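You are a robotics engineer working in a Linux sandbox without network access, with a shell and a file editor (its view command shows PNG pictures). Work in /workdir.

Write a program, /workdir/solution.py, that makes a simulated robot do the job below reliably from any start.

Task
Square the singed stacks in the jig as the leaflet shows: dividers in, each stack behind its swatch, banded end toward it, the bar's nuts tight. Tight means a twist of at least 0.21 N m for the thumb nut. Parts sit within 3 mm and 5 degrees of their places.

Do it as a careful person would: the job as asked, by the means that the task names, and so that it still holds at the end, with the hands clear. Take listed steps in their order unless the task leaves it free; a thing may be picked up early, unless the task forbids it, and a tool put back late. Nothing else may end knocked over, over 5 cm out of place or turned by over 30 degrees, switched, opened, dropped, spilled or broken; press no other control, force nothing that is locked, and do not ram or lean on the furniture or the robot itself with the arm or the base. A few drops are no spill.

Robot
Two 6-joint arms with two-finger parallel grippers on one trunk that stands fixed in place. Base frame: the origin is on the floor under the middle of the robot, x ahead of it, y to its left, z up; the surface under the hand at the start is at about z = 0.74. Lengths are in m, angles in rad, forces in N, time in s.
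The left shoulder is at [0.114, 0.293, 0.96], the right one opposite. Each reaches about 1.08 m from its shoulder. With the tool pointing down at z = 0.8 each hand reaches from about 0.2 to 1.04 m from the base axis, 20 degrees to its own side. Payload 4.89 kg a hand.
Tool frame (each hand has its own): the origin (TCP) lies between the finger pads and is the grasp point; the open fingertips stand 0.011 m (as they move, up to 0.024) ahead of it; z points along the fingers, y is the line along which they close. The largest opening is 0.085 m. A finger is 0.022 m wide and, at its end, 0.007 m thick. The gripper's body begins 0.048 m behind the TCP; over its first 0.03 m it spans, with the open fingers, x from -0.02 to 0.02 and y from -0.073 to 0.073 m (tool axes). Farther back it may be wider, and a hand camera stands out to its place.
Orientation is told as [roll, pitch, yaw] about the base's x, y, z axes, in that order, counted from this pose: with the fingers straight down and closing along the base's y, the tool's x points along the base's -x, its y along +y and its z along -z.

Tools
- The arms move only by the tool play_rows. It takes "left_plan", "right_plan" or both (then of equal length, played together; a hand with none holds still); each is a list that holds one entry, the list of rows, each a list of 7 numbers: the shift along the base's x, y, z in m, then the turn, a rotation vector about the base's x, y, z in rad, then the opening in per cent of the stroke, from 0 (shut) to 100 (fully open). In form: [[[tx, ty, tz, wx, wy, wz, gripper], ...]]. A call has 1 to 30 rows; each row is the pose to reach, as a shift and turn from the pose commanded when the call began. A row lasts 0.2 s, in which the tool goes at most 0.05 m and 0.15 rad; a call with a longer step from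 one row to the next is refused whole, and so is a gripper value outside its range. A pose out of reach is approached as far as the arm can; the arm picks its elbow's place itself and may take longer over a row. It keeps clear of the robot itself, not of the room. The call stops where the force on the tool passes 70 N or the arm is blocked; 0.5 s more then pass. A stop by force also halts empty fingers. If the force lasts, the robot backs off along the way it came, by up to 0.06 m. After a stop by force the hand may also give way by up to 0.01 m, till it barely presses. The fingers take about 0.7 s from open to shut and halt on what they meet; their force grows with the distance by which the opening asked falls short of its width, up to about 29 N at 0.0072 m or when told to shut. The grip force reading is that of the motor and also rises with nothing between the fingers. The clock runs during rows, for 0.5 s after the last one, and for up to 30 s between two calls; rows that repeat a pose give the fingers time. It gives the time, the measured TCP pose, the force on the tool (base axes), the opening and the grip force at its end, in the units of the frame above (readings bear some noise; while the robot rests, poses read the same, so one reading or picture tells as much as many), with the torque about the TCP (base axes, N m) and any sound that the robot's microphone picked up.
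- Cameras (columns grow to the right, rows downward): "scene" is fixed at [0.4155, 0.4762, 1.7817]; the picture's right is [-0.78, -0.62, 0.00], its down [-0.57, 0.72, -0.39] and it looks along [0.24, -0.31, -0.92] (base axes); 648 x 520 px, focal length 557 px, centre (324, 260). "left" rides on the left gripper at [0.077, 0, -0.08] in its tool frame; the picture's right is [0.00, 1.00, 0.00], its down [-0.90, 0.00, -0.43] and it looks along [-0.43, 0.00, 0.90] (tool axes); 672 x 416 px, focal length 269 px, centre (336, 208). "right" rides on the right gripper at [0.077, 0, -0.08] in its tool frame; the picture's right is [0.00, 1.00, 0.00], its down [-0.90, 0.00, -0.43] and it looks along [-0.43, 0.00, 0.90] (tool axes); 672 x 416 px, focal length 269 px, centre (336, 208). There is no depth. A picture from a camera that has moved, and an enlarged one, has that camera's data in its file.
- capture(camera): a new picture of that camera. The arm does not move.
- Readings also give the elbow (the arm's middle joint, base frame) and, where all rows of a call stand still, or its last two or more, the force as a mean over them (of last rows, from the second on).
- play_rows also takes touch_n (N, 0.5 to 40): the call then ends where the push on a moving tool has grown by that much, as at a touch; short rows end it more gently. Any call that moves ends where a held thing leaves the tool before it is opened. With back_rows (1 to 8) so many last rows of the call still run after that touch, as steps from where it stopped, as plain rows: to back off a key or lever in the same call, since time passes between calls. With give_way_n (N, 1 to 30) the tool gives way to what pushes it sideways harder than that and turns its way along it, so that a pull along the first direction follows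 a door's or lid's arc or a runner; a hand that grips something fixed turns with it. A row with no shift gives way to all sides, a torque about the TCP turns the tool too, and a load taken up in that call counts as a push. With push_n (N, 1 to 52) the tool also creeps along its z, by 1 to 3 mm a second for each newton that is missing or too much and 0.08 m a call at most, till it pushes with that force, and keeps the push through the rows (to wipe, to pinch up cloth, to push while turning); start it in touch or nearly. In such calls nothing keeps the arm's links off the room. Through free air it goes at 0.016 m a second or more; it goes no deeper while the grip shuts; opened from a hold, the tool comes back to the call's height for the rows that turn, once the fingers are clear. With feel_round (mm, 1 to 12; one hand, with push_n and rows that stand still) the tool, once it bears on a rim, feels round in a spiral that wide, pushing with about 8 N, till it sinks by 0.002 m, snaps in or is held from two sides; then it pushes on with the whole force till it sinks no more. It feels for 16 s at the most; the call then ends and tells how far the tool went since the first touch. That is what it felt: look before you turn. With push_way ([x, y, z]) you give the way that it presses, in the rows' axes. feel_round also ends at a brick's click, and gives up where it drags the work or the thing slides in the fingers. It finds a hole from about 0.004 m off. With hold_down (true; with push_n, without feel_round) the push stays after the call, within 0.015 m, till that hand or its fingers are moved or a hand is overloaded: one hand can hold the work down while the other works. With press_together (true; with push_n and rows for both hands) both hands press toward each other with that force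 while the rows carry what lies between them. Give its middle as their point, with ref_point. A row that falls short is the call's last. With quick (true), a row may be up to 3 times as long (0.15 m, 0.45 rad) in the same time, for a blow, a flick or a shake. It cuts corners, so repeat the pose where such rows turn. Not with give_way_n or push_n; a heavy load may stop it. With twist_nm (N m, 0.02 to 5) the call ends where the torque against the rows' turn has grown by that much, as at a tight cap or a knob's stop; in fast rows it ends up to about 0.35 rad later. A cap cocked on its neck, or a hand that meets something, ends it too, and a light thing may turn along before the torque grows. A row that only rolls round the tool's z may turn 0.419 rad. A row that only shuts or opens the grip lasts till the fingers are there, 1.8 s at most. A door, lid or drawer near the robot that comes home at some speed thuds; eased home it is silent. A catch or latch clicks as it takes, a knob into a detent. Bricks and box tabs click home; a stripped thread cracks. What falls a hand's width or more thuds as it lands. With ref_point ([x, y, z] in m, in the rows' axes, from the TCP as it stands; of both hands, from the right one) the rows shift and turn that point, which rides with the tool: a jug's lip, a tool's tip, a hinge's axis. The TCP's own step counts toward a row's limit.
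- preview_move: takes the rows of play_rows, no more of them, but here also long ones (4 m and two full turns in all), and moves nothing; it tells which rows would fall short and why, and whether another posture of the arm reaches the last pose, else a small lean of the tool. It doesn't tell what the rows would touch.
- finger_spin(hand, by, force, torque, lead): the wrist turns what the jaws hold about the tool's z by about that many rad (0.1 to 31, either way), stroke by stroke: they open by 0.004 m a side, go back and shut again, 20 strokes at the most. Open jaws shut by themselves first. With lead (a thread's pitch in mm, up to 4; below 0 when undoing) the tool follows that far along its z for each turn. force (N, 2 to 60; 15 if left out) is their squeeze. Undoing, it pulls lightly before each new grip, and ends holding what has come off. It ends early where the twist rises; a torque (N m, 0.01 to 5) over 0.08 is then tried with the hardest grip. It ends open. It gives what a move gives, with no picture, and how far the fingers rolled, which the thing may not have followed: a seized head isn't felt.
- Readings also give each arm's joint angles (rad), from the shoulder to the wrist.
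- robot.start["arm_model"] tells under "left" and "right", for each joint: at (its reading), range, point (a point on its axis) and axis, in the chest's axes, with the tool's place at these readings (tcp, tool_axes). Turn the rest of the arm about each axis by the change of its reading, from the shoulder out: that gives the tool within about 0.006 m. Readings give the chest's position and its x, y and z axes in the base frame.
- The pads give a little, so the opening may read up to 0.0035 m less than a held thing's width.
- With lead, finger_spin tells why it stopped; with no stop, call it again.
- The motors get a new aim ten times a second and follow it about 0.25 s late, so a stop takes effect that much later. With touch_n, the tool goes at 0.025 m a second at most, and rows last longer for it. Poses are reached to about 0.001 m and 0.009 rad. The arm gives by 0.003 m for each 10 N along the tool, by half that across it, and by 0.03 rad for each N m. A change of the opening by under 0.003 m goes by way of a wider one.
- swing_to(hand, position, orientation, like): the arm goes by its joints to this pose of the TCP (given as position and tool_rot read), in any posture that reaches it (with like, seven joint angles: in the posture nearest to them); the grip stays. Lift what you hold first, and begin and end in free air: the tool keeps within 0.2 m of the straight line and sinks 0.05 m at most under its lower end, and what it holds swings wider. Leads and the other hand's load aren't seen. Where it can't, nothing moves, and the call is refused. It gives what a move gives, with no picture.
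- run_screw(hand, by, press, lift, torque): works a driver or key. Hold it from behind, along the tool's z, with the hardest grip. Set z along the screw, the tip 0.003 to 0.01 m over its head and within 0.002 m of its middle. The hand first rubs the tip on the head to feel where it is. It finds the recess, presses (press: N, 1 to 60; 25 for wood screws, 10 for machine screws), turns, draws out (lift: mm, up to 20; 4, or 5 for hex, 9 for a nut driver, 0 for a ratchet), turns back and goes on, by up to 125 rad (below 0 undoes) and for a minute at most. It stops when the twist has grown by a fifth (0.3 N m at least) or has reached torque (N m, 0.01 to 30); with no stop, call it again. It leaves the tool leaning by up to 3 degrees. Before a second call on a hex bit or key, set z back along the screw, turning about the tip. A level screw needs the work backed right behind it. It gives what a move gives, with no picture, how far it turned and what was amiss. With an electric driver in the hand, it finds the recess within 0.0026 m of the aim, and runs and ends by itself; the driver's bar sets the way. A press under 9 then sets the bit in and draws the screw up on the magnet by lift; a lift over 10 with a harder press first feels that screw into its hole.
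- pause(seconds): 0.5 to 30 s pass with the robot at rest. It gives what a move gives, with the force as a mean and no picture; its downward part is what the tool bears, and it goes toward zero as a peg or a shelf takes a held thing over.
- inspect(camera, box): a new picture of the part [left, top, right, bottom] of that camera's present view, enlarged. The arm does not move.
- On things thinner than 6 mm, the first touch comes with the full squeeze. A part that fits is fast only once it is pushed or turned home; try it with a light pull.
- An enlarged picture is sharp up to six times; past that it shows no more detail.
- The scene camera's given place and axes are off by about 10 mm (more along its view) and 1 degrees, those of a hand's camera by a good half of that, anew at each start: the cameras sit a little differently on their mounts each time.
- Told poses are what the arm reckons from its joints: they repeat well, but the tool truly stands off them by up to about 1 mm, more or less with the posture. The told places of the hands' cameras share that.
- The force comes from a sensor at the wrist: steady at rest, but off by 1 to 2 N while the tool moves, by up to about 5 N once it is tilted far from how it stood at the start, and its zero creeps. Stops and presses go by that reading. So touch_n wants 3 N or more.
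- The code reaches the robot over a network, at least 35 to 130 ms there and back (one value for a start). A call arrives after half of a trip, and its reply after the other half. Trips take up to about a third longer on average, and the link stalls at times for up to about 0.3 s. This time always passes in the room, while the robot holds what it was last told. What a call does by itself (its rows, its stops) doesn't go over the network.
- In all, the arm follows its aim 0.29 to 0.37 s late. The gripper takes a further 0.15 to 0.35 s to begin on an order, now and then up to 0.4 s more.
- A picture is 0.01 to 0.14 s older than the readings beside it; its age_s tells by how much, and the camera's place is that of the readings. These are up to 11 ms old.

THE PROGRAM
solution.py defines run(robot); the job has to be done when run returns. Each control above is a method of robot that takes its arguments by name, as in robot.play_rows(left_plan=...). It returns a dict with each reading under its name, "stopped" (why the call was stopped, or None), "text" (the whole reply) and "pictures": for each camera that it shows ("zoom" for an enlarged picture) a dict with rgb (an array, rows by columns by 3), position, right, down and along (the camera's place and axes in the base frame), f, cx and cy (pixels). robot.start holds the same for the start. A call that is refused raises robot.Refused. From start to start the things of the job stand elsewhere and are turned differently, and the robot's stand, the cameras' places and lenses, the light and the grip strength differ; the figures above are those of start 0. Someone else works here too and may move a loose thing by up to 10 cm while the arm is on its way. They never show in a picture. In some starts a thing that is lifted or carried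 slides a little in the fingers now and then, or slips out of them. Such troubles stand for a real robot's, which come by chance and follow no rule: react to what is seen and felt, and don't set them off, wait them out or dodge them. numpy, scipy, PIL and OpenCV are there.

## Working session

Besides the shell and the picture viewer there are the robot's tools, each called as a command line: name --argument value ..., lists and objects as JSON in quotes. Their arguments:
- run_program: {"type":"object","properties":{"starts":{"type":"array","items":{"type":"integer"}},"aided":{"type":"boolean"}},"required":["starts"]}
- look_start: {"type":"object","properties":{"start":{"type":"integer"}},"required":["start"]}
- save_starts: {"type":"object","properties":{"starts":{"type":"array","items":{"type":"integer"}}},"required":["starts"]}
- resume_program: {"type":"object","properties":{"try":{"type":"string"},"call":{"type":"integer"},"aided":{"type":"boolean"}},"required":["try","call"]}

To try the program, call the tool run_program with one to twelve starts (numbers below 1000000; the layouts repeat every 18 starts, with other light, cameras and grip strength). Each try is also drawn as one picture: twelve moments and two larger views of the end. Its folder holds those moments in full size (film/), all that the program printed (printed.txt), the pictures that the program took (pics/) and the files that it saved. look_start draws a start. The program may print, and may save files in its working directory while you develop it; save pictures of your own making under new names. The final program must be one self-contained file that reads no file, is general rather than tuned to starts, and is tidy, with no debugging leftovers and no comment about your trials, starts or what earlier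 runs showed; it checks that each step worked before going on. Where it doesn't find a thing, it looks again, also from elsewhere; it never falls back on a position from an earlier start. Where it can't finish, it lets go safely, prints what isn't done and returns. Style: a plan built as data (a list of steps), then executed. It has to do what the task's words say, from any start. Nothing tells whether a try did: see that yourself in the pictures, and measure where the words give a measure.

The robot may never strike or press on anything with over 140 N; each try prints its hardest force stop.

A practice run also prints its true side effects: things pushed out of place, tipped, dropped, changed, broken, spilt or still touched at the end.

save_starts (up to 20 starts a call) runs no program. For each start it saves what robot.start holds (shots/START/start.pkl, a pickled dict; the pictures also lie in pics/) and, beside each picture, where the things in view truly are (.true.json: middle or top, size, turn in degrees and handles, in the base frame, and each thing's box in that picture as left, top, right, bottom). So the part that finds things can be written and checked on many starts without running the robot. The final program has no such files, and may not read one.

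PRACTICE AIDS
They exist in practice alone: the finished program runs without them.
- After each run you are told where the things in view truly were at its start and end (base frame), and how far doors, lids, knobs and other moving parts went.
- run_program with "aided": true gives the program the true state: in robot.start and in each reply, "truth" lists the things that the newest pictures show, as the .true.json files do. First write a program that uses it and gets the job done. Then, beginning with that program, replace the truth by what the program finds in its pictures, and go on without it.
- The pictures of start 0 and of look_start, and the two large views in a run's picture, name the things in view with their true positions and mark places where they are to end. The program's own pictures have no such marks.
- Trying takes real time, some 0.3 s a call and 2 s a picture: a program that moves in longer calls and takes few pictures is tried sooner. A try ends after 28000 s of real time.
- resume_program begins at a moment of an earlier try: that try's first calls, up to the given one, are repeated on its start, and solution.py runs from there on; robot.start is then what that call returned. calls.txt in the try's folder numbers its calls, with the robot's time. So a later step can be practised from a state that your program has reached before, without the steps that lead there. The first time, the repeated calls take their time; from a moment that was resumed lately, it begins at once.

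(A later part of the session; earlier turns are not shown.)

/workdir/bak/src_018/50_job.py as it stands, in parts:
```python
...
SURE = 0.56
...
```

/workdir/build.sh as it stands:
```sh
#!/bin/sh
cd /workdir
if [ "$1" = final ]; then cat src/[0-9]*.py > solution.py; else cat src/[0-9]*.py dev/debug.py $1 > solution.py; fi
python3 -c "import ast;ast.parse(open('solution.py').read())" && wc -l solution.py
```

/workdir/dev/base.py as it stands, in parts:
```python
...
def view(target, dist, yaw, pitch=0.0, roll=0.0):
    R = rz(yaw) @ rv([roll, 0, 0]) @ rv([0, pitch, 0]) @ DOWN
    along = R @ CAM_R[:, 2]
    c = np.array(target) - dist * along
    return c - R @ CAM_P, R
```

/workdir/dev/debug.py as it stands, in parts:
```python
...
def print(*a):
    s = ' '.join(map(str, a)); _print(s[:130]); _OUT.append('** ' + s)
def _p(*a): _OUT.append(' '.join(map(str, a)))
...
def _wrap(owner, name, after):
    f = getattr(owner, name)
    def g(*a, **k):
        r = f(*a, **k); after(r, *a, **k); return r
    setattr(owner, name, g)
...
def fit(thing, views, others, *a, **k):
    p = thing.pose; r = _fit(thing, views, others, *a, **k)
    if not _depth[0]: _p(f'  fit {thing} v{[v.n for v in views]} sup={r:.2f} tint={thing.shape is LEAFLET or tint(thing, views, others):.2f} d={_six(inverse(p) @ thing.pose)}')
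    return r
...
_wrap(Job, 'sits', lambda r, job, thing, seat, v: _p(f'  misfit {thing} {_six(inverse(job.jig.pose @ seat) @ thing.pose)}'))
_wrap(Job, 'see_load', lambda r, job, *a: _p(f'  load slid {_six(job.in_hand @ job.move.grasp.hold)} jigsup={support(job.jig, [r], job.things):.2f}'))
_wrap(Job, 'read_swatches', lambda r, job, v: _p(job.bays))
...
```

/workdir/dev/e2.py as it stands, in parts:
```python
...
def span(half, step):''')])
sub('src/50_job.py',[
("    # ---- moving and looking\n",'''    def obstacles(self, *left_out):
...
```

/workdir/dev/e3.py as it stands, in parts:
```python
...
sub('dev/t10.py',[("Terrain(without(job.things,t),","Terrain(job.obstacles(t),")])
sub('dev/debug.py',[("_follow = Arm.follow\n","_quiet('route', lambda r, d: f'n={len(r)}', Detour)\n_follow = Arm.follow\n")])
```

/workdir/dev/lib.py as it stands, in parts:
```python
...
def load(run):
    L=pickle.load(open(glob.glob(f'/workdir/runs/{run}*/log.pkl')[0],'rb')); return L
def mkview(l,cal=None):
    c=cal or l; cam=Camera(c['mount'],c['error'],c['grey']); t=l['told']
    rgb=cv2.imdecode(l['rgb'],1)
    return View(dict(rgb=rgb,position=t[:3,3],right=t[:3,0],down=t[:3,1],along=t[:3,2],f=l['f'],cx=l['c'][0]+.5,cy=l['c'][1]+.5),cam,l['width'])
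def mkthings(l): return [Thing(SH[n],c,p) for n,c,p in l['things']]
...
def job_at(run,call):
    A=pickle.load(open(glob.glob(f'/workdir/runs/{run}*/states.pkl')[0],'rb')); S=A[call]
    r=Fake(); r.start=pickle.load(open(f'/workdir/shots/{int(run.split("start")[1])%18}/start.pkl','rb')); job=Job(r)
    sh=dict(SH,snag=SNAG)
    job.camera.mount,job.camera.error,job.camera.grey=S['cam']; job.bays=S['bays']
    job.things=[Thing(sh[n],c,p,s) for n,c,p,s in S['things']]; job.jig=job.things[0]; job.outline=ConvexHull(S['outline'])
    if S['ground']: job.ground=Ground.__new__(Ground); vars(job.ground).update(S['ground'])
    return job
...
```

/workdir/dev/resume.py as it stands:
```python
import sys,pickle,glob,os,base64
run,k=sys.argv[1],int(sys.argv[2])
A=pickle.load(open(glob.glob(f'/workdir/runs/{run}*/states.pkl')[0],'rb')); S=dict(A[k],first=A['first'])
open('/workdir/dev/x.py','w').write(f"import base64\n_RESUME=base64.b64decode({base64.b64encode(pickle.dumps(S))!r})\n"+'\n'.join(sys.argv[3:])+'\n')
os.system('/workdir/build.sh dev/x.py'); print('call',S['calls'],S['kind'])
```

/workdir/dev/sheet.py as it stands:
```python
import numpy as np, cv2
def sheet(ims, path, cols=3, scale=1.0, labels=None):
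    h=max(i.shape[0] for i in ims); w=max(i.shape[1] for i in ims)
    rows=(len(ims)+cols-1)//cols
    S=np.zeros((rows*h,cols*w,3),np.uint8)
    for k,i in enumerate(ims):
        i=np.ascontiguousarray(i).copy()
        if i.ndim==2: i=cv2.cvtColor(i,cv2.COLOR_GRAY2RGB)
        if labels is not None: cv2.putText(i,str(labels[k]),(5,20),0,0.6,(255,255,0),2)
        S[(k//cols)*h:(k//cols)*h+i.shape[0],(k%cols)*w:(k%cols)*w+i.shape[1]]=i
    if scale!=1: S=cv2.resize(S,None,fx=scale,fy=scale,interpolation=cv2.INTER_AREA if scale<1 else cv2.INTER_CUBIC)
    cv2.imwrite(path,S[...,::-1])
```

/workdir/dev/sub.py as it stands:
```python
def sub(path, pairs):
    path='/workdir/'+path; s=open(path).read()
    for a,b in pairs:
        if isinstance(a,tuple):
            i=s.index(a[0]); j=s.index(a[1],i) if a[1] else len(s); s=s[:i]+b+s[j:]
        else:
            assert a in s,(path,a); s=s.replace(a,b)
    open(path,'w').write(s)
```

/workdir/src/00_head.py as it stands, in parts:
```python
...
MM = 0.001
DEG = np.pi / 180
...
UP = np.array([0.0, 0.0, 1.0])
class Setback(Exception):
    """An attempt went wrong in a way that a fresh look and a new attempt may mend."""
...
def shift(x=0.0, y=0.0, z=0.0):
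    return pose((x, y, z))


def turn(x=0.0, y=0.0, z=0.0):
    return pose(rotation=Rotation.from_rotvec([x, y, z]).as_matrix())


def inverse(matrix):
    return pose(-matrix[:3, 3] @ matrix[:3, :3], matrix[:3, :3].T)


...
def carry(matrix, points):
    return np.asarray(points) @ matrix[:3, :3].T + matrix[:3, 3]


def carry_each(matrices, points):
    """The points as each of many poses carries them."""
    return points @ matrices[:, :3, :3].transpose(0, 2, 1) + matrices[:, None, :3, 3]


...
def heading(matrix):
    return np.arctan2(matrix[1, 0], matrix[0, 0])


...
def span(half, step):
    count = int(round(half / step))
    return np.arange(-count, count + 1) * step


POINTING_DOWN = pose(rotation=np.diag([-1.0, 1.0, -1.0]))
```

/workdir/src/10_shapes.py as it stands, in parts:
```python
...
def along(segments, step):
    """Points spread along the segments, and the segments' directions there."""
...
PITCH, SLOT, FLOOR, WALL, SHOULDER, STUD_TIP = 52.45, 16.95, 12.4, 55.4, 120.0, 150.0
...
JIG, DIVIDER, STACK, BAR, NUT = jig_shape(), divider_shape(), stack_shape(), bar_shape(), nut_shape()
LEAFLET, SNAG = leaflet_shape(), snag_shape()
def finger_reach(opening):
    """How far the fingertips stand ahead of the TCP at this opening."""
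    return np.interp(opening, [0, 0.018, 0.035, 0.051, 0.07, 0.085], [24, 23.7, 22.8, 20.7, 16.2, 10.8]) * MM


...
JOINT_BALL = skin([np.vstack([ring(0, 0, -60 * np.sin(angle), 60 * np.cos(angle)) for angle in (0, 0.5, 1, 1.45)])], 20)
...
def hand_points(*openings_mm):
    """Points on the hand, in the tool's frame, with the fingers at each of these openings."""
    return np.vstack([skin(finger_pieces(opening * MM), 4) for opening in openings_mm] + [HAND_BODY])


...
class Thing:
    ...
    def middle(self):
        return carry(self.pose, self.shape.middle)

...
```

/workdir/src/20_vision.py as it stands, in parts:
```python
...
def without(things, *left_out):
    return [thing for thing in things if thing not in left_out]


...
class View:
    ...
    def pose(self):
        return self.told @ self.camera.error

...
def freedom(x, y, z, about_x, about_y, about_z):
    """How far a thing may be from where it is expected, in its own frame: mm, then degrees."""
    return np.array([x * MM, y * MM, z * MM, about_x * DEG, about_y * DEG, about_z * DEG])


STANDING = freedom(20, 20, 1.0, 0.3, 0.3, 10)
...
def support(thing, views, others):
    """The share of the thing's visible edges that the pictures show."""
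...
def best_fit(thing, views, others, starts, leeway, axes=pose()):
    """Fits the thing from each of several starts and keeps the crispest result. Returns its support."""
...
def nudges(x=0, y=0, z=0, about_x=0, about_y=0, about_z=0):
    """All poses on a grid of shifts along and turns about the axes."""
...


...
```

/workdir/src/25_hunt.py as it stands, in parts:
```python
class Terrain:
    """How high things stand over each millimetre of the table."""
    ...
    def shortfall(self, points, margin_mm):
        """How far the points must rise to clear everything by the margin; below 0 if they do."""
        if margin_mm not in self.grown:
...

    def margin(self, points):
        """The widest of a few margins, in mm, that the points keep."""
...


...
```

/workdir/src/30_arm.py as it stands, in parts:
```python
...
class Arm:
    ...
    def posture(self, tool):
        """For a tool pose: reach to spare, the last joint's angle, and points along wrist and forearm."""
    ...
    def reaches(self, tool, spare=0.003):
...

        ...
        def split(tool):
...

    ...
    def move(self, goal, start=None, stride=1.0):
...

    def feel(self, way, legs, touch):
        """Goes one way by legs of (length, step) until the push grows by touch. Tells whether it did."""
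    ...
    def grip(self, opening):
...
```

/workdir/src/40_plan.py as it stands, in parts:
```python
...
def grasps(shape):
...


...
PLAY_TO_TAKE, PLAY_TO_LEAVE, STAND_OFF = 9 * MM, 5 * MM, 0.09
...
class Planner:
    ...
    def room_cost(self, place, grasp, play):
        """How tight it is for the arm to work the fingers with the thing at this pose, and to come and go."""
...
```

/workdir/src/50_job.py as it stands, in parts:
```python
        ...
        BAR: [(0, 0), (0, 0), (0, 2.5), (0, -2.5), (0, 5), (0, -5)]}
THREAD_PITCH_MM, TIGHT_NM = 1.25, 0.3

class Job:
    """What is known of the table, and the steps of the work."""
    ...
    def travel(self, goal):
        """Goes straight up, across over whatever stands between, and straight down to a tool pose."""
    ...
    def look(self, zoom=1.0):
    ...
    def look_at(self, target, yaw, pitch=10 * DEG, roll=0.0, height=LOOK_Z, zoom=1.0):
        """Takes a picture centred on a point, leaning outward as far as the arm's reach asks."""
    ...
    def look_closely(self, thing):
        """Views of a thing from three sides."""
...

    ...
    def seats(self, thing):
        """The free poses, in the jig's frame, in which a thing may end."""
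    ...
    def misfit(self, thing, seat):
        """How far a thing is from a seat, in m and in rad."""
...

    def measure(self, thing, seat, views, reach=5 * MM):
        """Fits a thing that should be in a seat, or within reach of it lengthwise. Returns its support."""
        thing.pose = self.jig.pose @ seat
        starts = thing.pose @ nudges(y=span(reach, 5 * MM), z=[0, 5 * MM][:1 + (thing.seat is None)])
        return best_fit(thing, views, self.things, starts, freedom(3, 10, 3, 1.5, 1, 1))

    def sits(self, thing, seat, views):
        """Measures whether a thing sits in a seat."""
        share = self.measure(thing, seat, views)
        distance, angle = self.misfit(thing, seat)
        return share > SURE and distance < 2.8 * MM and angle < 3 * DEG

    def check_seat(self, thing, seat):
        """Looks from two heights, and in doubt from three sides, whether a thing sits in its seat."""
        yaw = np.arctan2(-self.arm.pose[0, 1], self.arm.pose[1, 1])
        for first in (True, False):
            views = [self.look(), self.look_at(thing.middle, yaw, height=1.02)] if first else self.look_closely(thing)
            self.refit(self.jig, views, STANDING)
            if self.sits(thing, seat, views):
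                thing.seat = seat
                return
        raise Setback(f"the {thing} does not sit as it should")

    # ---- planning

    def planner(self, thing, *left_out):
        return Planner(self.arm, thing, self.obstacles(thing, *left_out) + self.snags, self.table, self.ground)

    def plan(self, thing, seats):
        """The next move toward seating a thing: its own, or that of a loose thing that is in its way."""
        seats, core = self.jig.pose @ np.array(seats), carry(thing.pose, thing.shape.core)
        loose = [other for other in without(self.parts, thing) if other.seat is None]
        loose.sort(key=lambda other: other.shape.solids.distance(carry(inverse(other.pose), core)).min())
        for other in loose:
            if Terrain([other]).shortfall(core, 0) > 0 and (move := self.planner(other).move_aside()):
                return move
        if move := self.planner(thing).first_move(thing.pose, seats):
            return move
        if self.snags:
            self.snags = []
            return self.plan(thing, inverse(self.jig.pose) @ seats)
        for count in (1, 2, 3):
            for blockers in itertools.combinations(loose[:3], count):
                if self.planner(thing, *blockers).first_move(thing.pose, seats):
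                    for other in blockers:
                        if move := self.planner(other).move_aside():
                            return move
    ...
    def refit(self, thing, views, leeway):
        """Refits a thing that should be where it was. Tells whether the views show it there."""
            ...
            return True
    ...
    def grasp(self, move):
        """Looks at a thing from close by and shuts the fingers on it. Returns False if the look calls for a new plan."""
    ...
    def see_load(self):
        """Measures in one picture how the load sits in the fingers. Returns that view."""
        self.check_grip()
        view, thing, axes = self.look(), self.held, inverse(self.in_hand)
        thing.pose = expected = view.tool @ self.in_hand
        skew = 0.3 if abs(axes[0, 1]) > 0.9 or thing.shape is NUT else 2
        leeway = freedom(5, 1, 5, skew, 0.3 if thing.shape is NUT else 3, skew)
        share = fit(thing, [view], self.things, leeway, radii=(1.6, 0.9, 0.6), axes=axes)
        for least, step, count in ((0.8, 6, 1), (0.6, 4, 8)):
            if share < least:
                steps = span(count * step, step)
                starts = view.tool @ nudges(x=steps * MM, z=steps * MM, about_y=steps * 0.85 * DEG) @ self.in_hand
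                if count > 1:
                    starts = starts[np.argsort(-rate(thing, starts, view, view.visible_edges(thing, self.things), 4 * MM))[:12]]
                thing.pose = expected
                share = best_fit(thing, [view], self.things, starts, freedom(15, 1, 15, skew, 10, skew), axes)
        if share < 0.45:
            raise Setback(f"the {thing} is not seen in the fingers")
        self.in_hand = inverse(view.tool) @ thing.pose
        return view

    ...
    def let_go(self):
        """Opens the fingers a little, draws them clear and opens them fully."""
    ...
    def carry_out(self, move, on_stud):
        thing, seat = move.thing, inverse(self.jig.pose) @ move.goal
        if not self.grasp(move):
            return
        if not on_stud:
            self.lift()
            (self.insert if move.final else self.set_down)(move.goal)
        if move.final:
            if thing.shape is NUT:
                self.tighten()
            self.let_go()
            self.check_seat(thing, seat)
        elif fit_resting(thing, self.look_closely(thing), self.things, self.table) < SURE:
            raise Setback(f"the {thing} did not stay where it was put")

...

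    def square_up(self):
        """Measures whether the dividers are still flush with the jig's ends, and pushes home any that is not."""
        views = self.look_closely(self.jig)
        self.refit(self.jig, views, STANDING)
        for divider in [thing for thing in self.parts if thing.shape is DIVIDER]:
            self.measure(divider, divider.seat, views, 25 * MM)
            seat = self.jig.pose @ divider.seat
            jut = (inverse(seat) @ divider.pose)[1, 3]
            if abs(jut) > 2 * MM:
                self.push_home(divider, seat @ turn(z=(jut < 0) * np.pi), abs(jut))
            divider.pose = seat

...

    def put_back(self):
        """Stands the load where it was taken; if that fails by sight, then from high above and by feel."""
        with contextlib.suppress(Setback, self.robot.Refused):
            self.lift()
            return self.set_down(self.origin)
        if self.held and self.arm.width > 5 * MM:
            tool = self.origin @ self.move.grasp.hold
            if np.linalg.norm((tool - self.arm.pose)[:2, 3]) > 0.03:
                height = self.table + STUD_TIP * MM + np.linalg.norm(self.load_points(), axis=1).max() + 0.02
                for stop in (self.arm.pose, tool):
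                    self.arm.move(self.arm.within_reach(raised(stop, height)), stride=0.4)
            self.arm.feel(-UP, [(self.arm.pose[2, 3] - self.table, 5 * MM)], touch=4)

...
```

View /workdir/tmp/a.png

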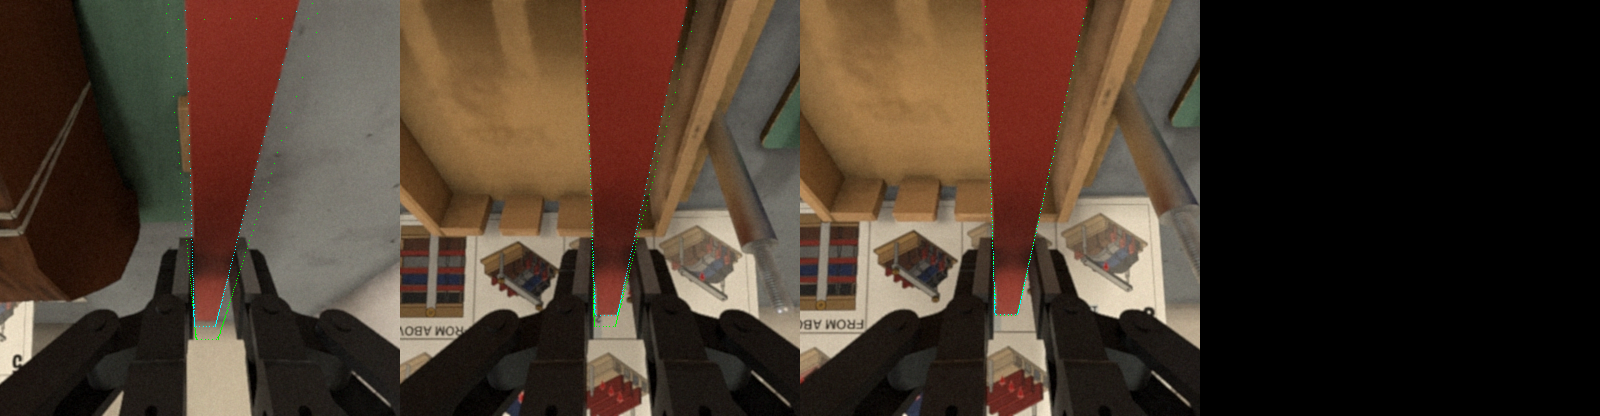

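```bash
cd /workdir; cp -r src bak/src_023; cat > dev/e1.py <<'E'
from sub import sub
sub('src/50_job.py',[
(('    def measure(self, thing, seat, views, reach','    # ---- planning'),'''    def sits(self, thing, seat, views):
        """Measures whether a thing sits in a seat. A divider may be anywhere along its slot."""
        thing.pose, sliding = self.jig.pose @ seat, thing.shape is DIVIDER
        starts = thing.pose @ nudges(y=span((25 if sliding else 5) * MM, 5 * MM), z=[0, 5 * MM][:1 + (thing.seat is None)])
        share = best_fit(thing, views, self.things, starts, freedom(3, 10, 3, 1.5, 1, 1))
        distance, angle = self.misfit(thing, seat @ shift(y=sliding * self.jut(thing, seat)))
        return share > SURE and distance < 2.8 * MM and angle < 3 * DEG

    def jut(self, thing, seat):
        """How far a thing is from a seat lengthwise."""
        return carry(inverse(self.jig.pose @ seat), thing.middle)[1] - thing.shape.middle[1]

    def check_seat(self, thing, seat, views):
        """Makes sure that a thing sits in its seat: in doubt it looks from three sides, and it pushes a divider flush."""
        for doubts, limit in enumerate(JUT_LIMITS):
            if doubts:
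                views = self.look_closely(thing)
            self.refit(self.jig, views, STANDING)
            if self.sits(thing, seat, views):
                if thing.shape is not DIVIDER or abs(self.jut(thing, seat)) < limit:
                    thing.seat = seat
                    return
                if doubts and not self.push_flush(thing, seat):
                    break
            elif doubts:
                break
        raise Setback(f"the {thing} does not sit as it should")

    def push_flush(self, divider, seat):
        """Pushes a divider that juts out of the jig back in, with the side of the shut fingers. Tells whether it could."""
        jut = self.jut(divider, seat)
        corner = self.jig.pose @ seat @ turn(z=(jut < 0) * np.pi) @ shift(0, *DIVIDER.high[1:])
        stroke, outward, terrain = abs(jut) + 5 * MM, corner[:3, 1], Terrain(without(self.things, divider))
        for lean, side in itertools.product((0, 15, 30), (90, -90)):
            flush = (corner @ turn(x=lean * DEG) @ shift(0, 11 * MM, finger_reach(0) - 12 * MM)
                     @ turn(z=side * DEG) @ POINTING_DOWN)
            over = shift(*outward * stroke + 0.03 * UP) @ flush
            hand = carry_each(np.array([flush, shift(z=-0.03) @ over]), hand_points(0)).reshape(-1, 3)
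            if self.arm.reaches(shift(z=0.06) @ over) and terrain.margin(hand) > 1:
                self.travel(over)
                self.arm.grip(0)
                blocked = self.arm.feel(-UP, [(0.03, 5 * MM)], touch=6)
                blocked = blocked or self.arm.feel(-outward, [(stroke, 2 * MM)], touch=8)
                self.arm.move(over, stride=0.2)
                self.let_go()
                return not blocked
        return False

'''),
('''            self.check_seat(thing, seat)
''','''            yaw = np.arctan2(-self.arm.pose[0, 1], self.arm.pose[1, 1])
            self.check_seat(thing, seat, [self.look(), self.look_at(thing.middle, yaw, height=1.02)])
'''),
(('    def square_up(self):','    def put_back(self):'),'''    def square_up(self):
        """Makes sure that the stacks have not dragged a divider along."""
        views = self.look_closely(self.jig)
        for divider in [thing for thing in self.parts if thing.shape is DIVIDER]:
            self.check_seat(divider, divider.seat, views)

'''),
('''THREAD_PITCH_MM, TIGHT_NM''','''# How far a divider may jut out of the jig at one look after another.
JUT_LIMITS = np.array([1.8, 1.8, 2.2, 2.6]) * MM
THREAD_PITCH_MM, TIGHT_NM'''),
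('''                if count > 1:
''','''                starts = starts[carry_each(starts, thing.shape.middle[None])[:, 0, 2] < highest]
                if count > 1:
'''),
('''        share = fit(thing, [view], self.things, leeway, radii=(1.6, 0.9, 0.6), axes=axes)
''','''        share = fit(thing, [view], self.things, leeway, radii=(1.6, 0.9, 0.6), axes=axes)
        highest = carry(view.tool @ inverse(self.move.grasp.hold), thing.shape.middle)[2] + 8 * MM
'''),
])
E
cd dev; python3 e1.py; grep -n "sits\|measure" ../src/*.py
```

```text
../src/50_job.py:258:            if distance < 4.5 * MM and angle < 4 * DEG and (was_seated or thing.shape is not NUT and self.sits(thing, seat, close_views)):
../src/50_job.py:284:    def sits(self, thing, seat, views):
../src/50_job.py:285:        """Measures whether a thing sits in a seat. A divider may be anywhere along its slot."""
../src/50_job.py:297:        """Makes sure that a thing sits in its seat: in doubt it looks from three sides, and it pushes a divider flush."""
../src/50_job.py:302:            if self.sits(thing, seat, views):
../src/50_job.py:415:        """Measures in one picture how the load sits in the fingers. Returns that view."""
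../src/50_job.py:487:                    raise Setback(f"the {self.held} sits askew in the fingers")
```

```bash
cd /workdir; cat > dev/e2.py <<'E'
from sub import sub
sub('src/50_job.py',[
('''                self.travel(over)
                self.arm.grip(0)
''','''                self.arm.grip(0)
                self.travel(over)
'''),
('[1.8, 1.8, 2.2, 2.6]','[1.8, 1.8, 2.3, 2.9]'),
('''            self.check_seat(divider, divider.seat, views)
''','''            if self.sits(divider, divider.seat, views) and abs(self.jut(divider, divider.seat)) > JUT_LIMITS[0]:
                self.check_seat(divider, divider.seat, views)
            divider.pose = self.jig.pose @ divider.seat
'''),
('''        views = self.look_closely(self.jig)
        for divider''','''        views = self.look_closely(self.jig)
        self.refit(self.jig, views, STANDING)
        for divider'''),
('''            if distance < 4.5 * MM and angle < 4 * DEG and (was_seated or thing.shape is not NUT and self.sits(thing, seat, close_views)):
                thing.seat = seat
''','''            if distance < 4.5 * MM and angle < 4 * DEG:
                if was_seated or (thing.shape is not NUT and self.sits(thing, seat, close_views)
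                                  and abs(self.jut(thing, seat)) < JUT_LIMITS[-1]):
                    thing.seat = seat
'''),
])
sub('dev/debug.py',[("_wrap(Job, 'see_load'","_wrap(Job, 'push_flush', lambda r, job, *a: _p(f'** PUSH {r}'))\n_wrap(Job, 'see_load'")])
E
cd dev; python3 e2.py; cat > t26.py <<'E'
from lib import *
for f in sorted(glob.glob('/workdir/runs/0[12]*/states.pkl')):
    run=f.split('/')[3]
    if run[:3] not in('016','018','023'): continue
    A=pickle.load(open(f,'rb')); ks=[k for k in A if k!='first']
    out=[]
    for nseat in (3,7):
        kk=[k for k in ks if sum(t[3] is not None for t in A[k]['things'])==nseat]
        if not kk: continue
        job=job_at(run,kk[0]); s=''
        class P(Exception): pass
        def tr(o): raise P(o)
        job.travel=tr; job.arm.grip=lambda o:None
        for d in [t for t in job.parts if t.shape is DIVIDER]:
            for j in (-12,-3,3,12):
                seat=d.seat; flip=np.sign(seat[0,0]); d.pose=job.jig.pose@seat@shift(y=flip*j*MM)
                try: job.push_flush(d,seat); s+=' --'
                except P as e: s+=' %2d'%round(np.arccos(min(1,-e.args[0][2,2]))/DEG)
            d.pose=job.jig.pose@seat; s+=' |'
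        out.append(s)
    print(run,'   '.join(out))
E
python3 t26.py
```

```text
Traceback (most recent call last):
  File "/workdir/dev/t26.py", line 10, in <module>
    job=job_at(run,kk[0]); s=''
  File "/workdir/dev/lib.py", line 35, in job_at
    job.things=[Thing(sh[n],c,p,s) for n,c,p,s in S['things']]; job.jig=job.things[0]; job.outline=ConvexHull(S['outline'])
                                                                                                              ~^^^^^^^^^^^
KeyError: 'outline'
```

```bash
cd /workdir/dev; sed -i "s/S\['outline'\])/S.get('outline',np.vstack([t.corners for t in job.things])[:,:2]))/" lib.py; python3 t26.py
```

```text
Traceback (most recent call last):
  File "/workdir/dev/t26.py", line 10, in <module>
    job=job_at(run,kk[0]); s=''
  File "/workdir/dev/lib.py", line 36, in job_at
    if S['ground']: job.ground=Ground.__new__(Ground); vars(job.ground).update(S['ground'])
       ~^^^^^^^^^^
KeyError: 'ground'
```

```bash
cd /workdir/dev; sed -i "s/if S\['ground'\]/if S.get('ground')/" lib.py; python3 t26.py
```

```text
016_start25   0  0  0  0 |  0  0  0  0 |  0  0  0  0 |     0  0  0  0 |  0  0  0  0 |  0  0  0  0 |
016_start27   0  0  0  0 |  0  0  0  0 |  0  0  0  0 |     0  0  0  0 |  0  0  0  0 |  0  0  0  0 |
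016_start28   0  0 15 15 |  0  0 15 15 |  0  0  0 15 |     0  0 15 15 |  0  0 15 15 |  0  0  0 15 |
016_start30   0  0  0  0 |  0  0  0  0 |  0  0  0  0 |
016_start31   0  0  0  0 |  0  0  0  0 |  0  0  0  0 |     0  0  0  0 |  0  0  0  0 |  0  0  0  0 |
016_start32   0  0  0  0 |  0  0  0  0 |  0  0  0  0 |
016_start33   0  0  0  0 |  0  0  0  0 |  0  0  0  0 |     0  0  0  0 |  0  0  0  0 |  0  0  0  0 |
016_start34   0  0  0 15 |  0  0 15 15 |  0  0 15 15 |     0  0  0 15 |  0  0 15 15 |  0  0 15 15 |
016_start39   0  0  0  0 |  0  0  0  0 |  0  0  0  0 |     0  0  0  0 |  0  0  0  0 |  0  0  0  0 |
018_start19   0  0  0 15 |  0  0 15 15 |  0  0 15 15 |     0  0  0 15 |  0  0 15 15 |  0  0 15 15 |
018_start23 
018_start24   0  0  0  0 |  0  0  0  0 |  0  0  0  0 |     0  0  0  0 |  0  0  0  0 |  0  0  0  0 |
018_start30   0  0  0  0 |  0  0  0  0 |  0  0  0  0 |     0  0  0  0 |  0  0  0  0 |  0  0  0  0 |
018_start31   0  0  0  0 |  0  0  0  0 |  0  0  0  0 |     0  0  0  0 |  0  0  0  0 |  0  0  0  0 |
018_start32   0  0  0  0 |  0  0  0  0 |  0  0  0  0 |     0  0  0  0 |  0  0  0  0 |  0  0  0  0 |
023_start41   0  0  0  0 |  0  0  0  0 |  0  0  0  0 |     0  0  0  0 |  0  0  0  0 |  0  0  0  0 |
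023_start42   0  0  0  0 |  0  0  0  0 |  0  0  0  0 |     0  0  0  0 |  0  0  0  0 |  0  0  0  0 |
023_start43   0  0  0  0 |  0  0  0  0 |  0  0  0  0 |     0  0  0  0 |  0  0  0  0 |  0  0  0  0 |
023_start44   0  0  0  0 |  0  0  0  0 |  0  0  0  0 |     0  0  0  0 |  0  0  0  0 |  0  0  0  0 |
023_start45   0  0  0  0 |  0  0  0  0 |  0  0  0  0 |     0  0  0  0 |  0  0  0  0 |  0  0  0  0 |
023_start46   0  0 15 15 |  0  0  0 15 |  0  0 15 15 |     0  0 15 15 |  0  0  0 15 |  0  0 15 15 |
```

```bash
cd /workdir; python3 dev/resume.py 023_start46 183; cd dev; cat > t27.py <<'E'
from lib import *
import re
for run in sys.argv[1:]:
    txt=open(glob.glob(f'/workdir/runs/{run}*/log.txt')[0]).read(); L=load(run)
    A=pickle.load(open(glob.glob(f'/workdir/runs/{run}*/states.pkl')[0],'rb'))
    for ids in sorted(set(re.findall(r'best_fit \S+ red divider v(\[\d+, \d+, \d+\])',txt)))[:2]:
        ids=eval(ids); job=Job.__new__(Job); job.things=mkthings(L[ids[-1]+1]); job.jig=job.things[0]; V=[mkview(L[i]) for i in ids]; s=''
        for d in [t for t in job.things if t.shape is DIVIDER]:
            rel=inverse(job.jig.pose)@d.pose
            if np.abs(rel[:2,3]).max()>0.06: continue
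            d.seat=shift(round(rel[0,3]/PITCH/MM)*PITCH*MM,0,FLOOR*MM)@turn(z=np.pi*(rel[0,0]<0))
            ok=job.sits(d,d.seat,V); s+=f' {ok} {support(d,V,job.things):.2f} {job.jut(d,d.seat)*1e3:.1f} |'
        print(run,ids,s)
E
python3 t27.py 023_start41 023_start42 023_start43 023_start44 023_start45 023_start46 020_start23 020_start24
```

```text
2202 solution.py
call 183 recover
023_start41 [46, 47, 48]  True 0.88 -0.4 | True 0.85 -0.1 | True 0.91 -0.4 |
023_start42 [63, 64, 65]  True 0.81 -0.3 | True 0.88 -0.2 | True 0.85 -0.0 |
023_start43 [47, 48, 49]  True 0.88 0.5 | True 0.93 -0.0 | True 0.87 0.1 |
023_start44 [17, 18, 19]  True 0.91 -0.8 |
023_start44 [50, 51, 52]  True 0.89 0.8 | True 0.86 -0.5 | True 0.92 -0.7 |
023_start45 [122, 123, 124]  True 0.83 -0.7 | True 0.90 -0.2 | True 0.89 -1.9 |
023_start45 [17, 18, 19]  True 0.92 5.7 |
023_start46 [109, 110, 111]  True 0.87 -0.1 | True 0.77 -0.6 | True 0.88 -14.0 |
023_start46 [123, 124, 125]  True 0.88 -0.0 | True 0.79 -0.6 | True 0.87 -14.1 |
020_start23 [105, 106, 107]  True 0.85 -0.1 | True 0.87 0.4 | True 0.91 -0.9 |
020_start23 [120, 121, 122]  True 0.84 -0.2 | True 0.88 0.4 | True 0.91 -0.9 |
020_start24 [110, 111, 112]  True 0.83 0.4 | True 0.89 0.4 | True 0.88 -0.8 |
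020_start24 [125, 126, 127]  True 0.86 0.5 | True 0.89 0.5 | True 0.84 -0.7 |
```

resume_program --try "023_start46" --call 183

```text
start 46: the program ran to its end; ended at 1318 s after 183 calls; force stops 0; side effects: none; picture: runs/024_start46/film.png
truly, at the start (base frame, m): squaring jig middle [0.796, 0.12, 0.815], turned -135.0 degrees; black lining stack middle [0.524, -0.063, 0.802], turned 55.0 degrees; blue lining stack middle [0.889, 0.321, 0.802], turned -133.0 degrees; grey lining stack middle [0.609, 0.015, 0.802], turned 55.0 degrees; brown lining stack middle [0.987, 0.426, 0.802], turned -133.0 degrees; divider middle [1.037, 0.479, 0.784], turned -133.0 degrees; divider middle [0.936, 0.37, 0.784], turned -133.0 degrees; divider middle [0.569, -0.041, 0.784], turned -125.0 degrees; clamp bar middle [0.457, -0.147, 0.756], turned -35.0 degrees; thumb nut middle [0.884, 0.523, 0.757], turned 137.0 degrees; thumb nut middle [0.785, 0.418, 0.757], turned 137.0 degrees; divider board middle [0.522, -0.056, 0.75], turned -125.0 degrees
truly, at the end (base frame, m): squaring jig middle [0.796, 0.12, 0.815], turned -135.0 degrees; black lining stack middle [0.852, 0.177, 0.807], turned -135.0 degrees; blue lining stack middle [0.815, 0.139, 0.807], turned -135.0 degrees; grey lining stack middle [0.778, 0.103, 0.807], turned -135.0 degrees; brown lining stack middle [0.74, 0.064, 0.807], turned -135.0 degrees; divider middle [0.832, 0.159, 0.789], turned -135.0 degrees; divider middle [0.76, 0.083, 0.789], turned -135.0 degrees; divider middle [0.796, 0.121, 0.789], turned 45.0 degrees; clamp bar middle [0.794, 0.123, 0.868], turned 45.0 degrees; thumb nut middle [0.706, 0.036, 0.883], turned 124.0 degrees; thumb nut middle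 [0.88, 0.21, 0.883], turned 130.0 degrees; squaring leaflet middle [0.968, -0.036, 0.873], turned -133.0 degrees; stack board middle [0.941, 0.42, 0.75], turned -133.0 degrees; sandal leaflet middle [0.507, -0.733, 0.983], turned -135.0 degrees
look over the table: resumed
thumb nuts tight: there is no room to take the brass nut
All steps are done.
```

```bash
cd /workdir; ls runs | tail -3; grep -v "^    H" runs/024_start46/log.txt | grep -n "\*\*\|misfit\|MOVE\|touch_n': [68]\|==\|stock" | cut -c1-220 | head -70
```

```text
023_start45
023_start46
024_start46
1:** look over the table: resumed
2:== recover at call 183
37:  stock red* red* red* blu* bro* bla* gre* bra bra ste
47:  misfit red divider [-0.4 -0.2  0.7 -0.1  0.1  0.2]
49:  misfit red divider [-0.1 -0.4  0.3  0.2  0.   0.2]
51:  misfit red divider [  0.4 -14.    1.    0.1  -0.1   0.1]
54:  misfit red divider [  0.4 -14.    1.    0.2  -0.1   0.1]
64:  misfit red divider [  0.1 -13.7   1.4   0.1  -0.    0.1]
67:   [227] t=625 play l [6] {'touch_n': 6} p=[924.6  66.8 837.4] w=0.0 F=[0.  0.1 0.7] T=[0. 3. 2.]  
68:   [228] t=628 play l [10] {'touch_n': 8} p=[911.   80.5 837.8] w=0.0 F=[-0.6 -0.2 -0.6] T=[ 4. -8.  3.]  
73:** PUSH True
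82:  misfit red divider [ 0.4  1.5  1.   0.  -0.1  0. ]
83:== plan at call 239
84:  plan 0.5s MOVE steel bar c=3.1 w=28 tip=[0. 8. 4.] lean=10>10 seat
90:   [243] t=667 play l [22] {'touch_n': 6} p=[ 454.2 -143.8  776.6] w=37.2 F=[-0.2  0.1  0.6] T=[-2. -3.  2.]  
116:  misfit steel bar [-0.1  0.5  1.1 -0.5 -0.   0.1]
117:== plan at call 260
118:  plan 0.8s MOVE brass nut c=0.7 w=29 tip=[0. 0. 4.] lean=0>0 seat
124:   [264] t=714 play l [21] {'touch_n': 6} p=[884.6 523.3 775.8] w=38.0 F=[-0.6  0.3  1.2] T=[-4. -8.  1.]  
149:  misfit brass nut [-1.3  1.9  2.6 -0.1 -0.2 -0. ]
158:  misfit brass nut [-0.3  0.5  0.3  0.2 -0.2 -0. ]
159:== plan at call 288
160:** thumb nuts tight: there is no room to take the brass nut
161:== recover at call 288
218:  stock red* red* red* blu* bro* bla* gre* bra* bra ste*
228:  misfit red divider [-0.1 -0.1  0.6  0.1 -0.   0.2]
230:  misfit red divider [-0.2 -0.5  0.3  0.1  0.1  0.2]
232:  misfit red divider [ 0.7  1.7  1.   0.  -0.4  0. ]
233:== plan at call 339
234:  plan 0.4s MOVE brass nut c=2.0 w=29 tip=[0. 0. 4.] lean=0>0 seat
240:   [343] t=1122 play l [21] {'touch_n': 6} p=[786.6 417.5 776.9] w=38.4 F=[-0.1  0.2  0.6] T=[0. 1. 1.]  
264:  misfit brass nut [-0.8  0.7  1.  -0.1 -0.1 -0. ]
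270:** All steps are done.
```

View /workdir/runs/024_start46/film.png

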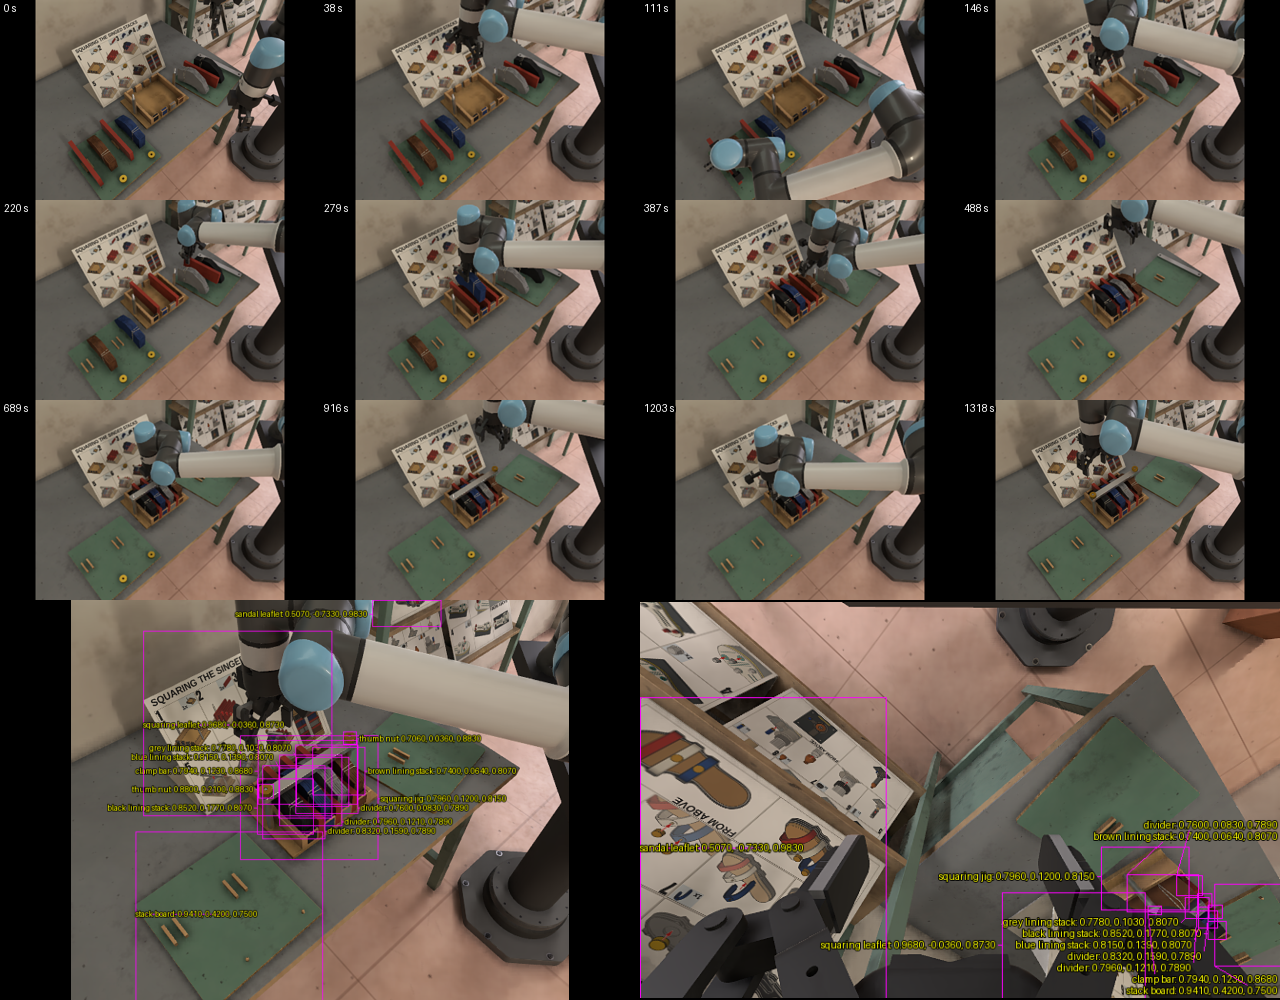

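```bash
cd /workdir/dev; cat > t28.py <<'E'
from lib import *
for call in (288,339):
    job=job_at('024_start46',call)
    nut=[t for t in job.parts if t.shape is NUT and t.seat is None][0]; P=job.planner(nut)
    print(call,'nut',nut.pose[:3,3],nut.pose[2,:3],'jig',job.jig.pose[:3,3]*1e3,'leaf',[ (t.pose[:3,3]*1e3,heading(t.pose)/DEG) for t in job.things if t.shape is LEAFLET], len(job.snags))
    g=[g for g in grasps(NUT) if g.blindness==0][0]
    for seat in job.seats(nut):
        place=job.jig.pose@seat; tool=place@g.hold; spare,roll,links=job.arm.posture(tool)
        balls=(links[:,None]+JOINT_BALL).reshape(-1,3)
        print('  ',round(heading(seat)/DEG),'spare %.1f up %.1f roll %.0f'%(spare*1e3,job.arm.posture(shift(z=0.13)@tool)[0]*1e3,roll/DEG),'balls %.0f'%(P.terrain.shortfall(balls,6)*1e3),'margin',P.terrain.margin(carry(tool,g.hand(PLAY_TO_LEAVE))),P.room_cost(place,g,PLAY_TO_LEAVE))
E
python3 t28.py; sed -n 149,162p ../runs/024_start46/log.txt | cut -c1-200
```

```text
288 nut [0.79 0.42 0.75] [-0. -0.  1.] jig [795.58 120.81 740.69] leaf [(array([967.5 , -35.24, 740.56]), np.float64(-133.03563709400822))] 0
   0 spare 56.7 up 15.2 roll -130 balls -129 margin 0 inf
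   30 spare 56.7 up 15.2 roll -100 balls -129 margin 0 inf
   60 spare 56.7 up 15.2 roll -70 balls -129 margin 0 inf
   90 spare 56.7 up 15.2 roll -40 balls -129 margin 0 inf
   120 spare 56.7 up 15.2 roll -10 balls -129 margin 0 inf
   150 spare 56.7 up 15.2 roll 20 balls -129 margin 0 inf
   180 spare 56.7 up 15.2 roll 50 balls -129 margin 0 inf
   -150 spare 56.7 up 15.2 roll 80 balls -129 margin 0 inf
   -120 spare 56.7 up 15.2 roll 110 balls -129 margin 0 inf
   -90 spare 56.7 up 15.2 roll 140 balls -129 margin 0 inf
   -60 spare 56.7 up 15.2 roll 170 balls -129 margin 0 inf
   -30 spare 56.7 up 15.2 roll -160 balls -129 margin 0 inf
339 nut [0.79 0.42 0.75] [-0. -0.  1.] jig [795.97 121.16 741.27] leaf [(array([967.41, -35.23, 740.63]), np.float64(-133.02181105056758))] 0
   0 spare 57.1 up 15.5 roll -130 balls -129 margin 1 2.0
   30 spare 57.1 up 15.5 roll -100 balls -129 margin 1 2.0
   60 spare 57.1 up 15.5 roll -70 balls -129 margin 1 2.0
   90 spare 57.1 up 15.5 roll -40 balls -129 margin 1 2.0
   120 spare 57.1 up 15.5 roll -10 balls -129 margin 1 2.0
   150 spare 57.1 up 15.5 roll 20 balls -129 margin 1 2.0
   180 spare 57.1 up 15.5 roll 50 balls -129 margin 1 2.0
   -150 spare 57.1 up 15.5 roll 80 balls -129 margin 1 2.0
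   -120 spare 57.1 up 15.5 roll 110 balls -129 margin 1 2.0
   -90 spare 57.1 up 15.5 roll 140 balls -129 margin 1 2.0
   -60 spare 57.1 up 15.5 roll 170 balls -129 margin 1 inf
   -30 spare 57.1 up 15.5 roll -160 balls -129 margin 1 2.0
  misfit brass nut [-1.3  1.9  2.6 -0.1 -0.2 -0. ]
   [282] t=916 play l [20]  p=[ 728.1   75.2 1060.8] w=85.2 F=[-0.5  0.1  0.5] T=[-1. -5.  1.]  
   [283] pic 31
   [284] t=922 play l [22]  p=[ 698.7   40.9 1059.7] w=85.2 F=[-0.4  0.6  0.8] T=[-8. -7.  2.]  
   [285] pic 32
   [286] t=927 play l [22]  p=[ 684.6    0.  1059.9] w=85.2 F=[ 0.4 -0.1  0.5] T=[4. 6. 2.]  
   [287] pic 33
  fit wooden jig v[31, 32, 33] sup=0.81 tint=1.00 d=[ 0.2 -0.2 -0.5 -0.  -0.1  0. ]
  best_fit 0.3s brass nut v[31, 32, 33] sup=0.66 crisp=0.88
  misfit brass nut [-0.3  0.5  0.3  0.2 -0.2 -0. ]
== plan at call 288
** thumb nuts tight: there is no room to take the brass nut
== recover at call 288
   [288] t=948 play l [4]  p=[ 684.6    0.  1059.9] w=85.2 F=[0.  0.8 0.2] T=[-10.   1.   1.]  
```

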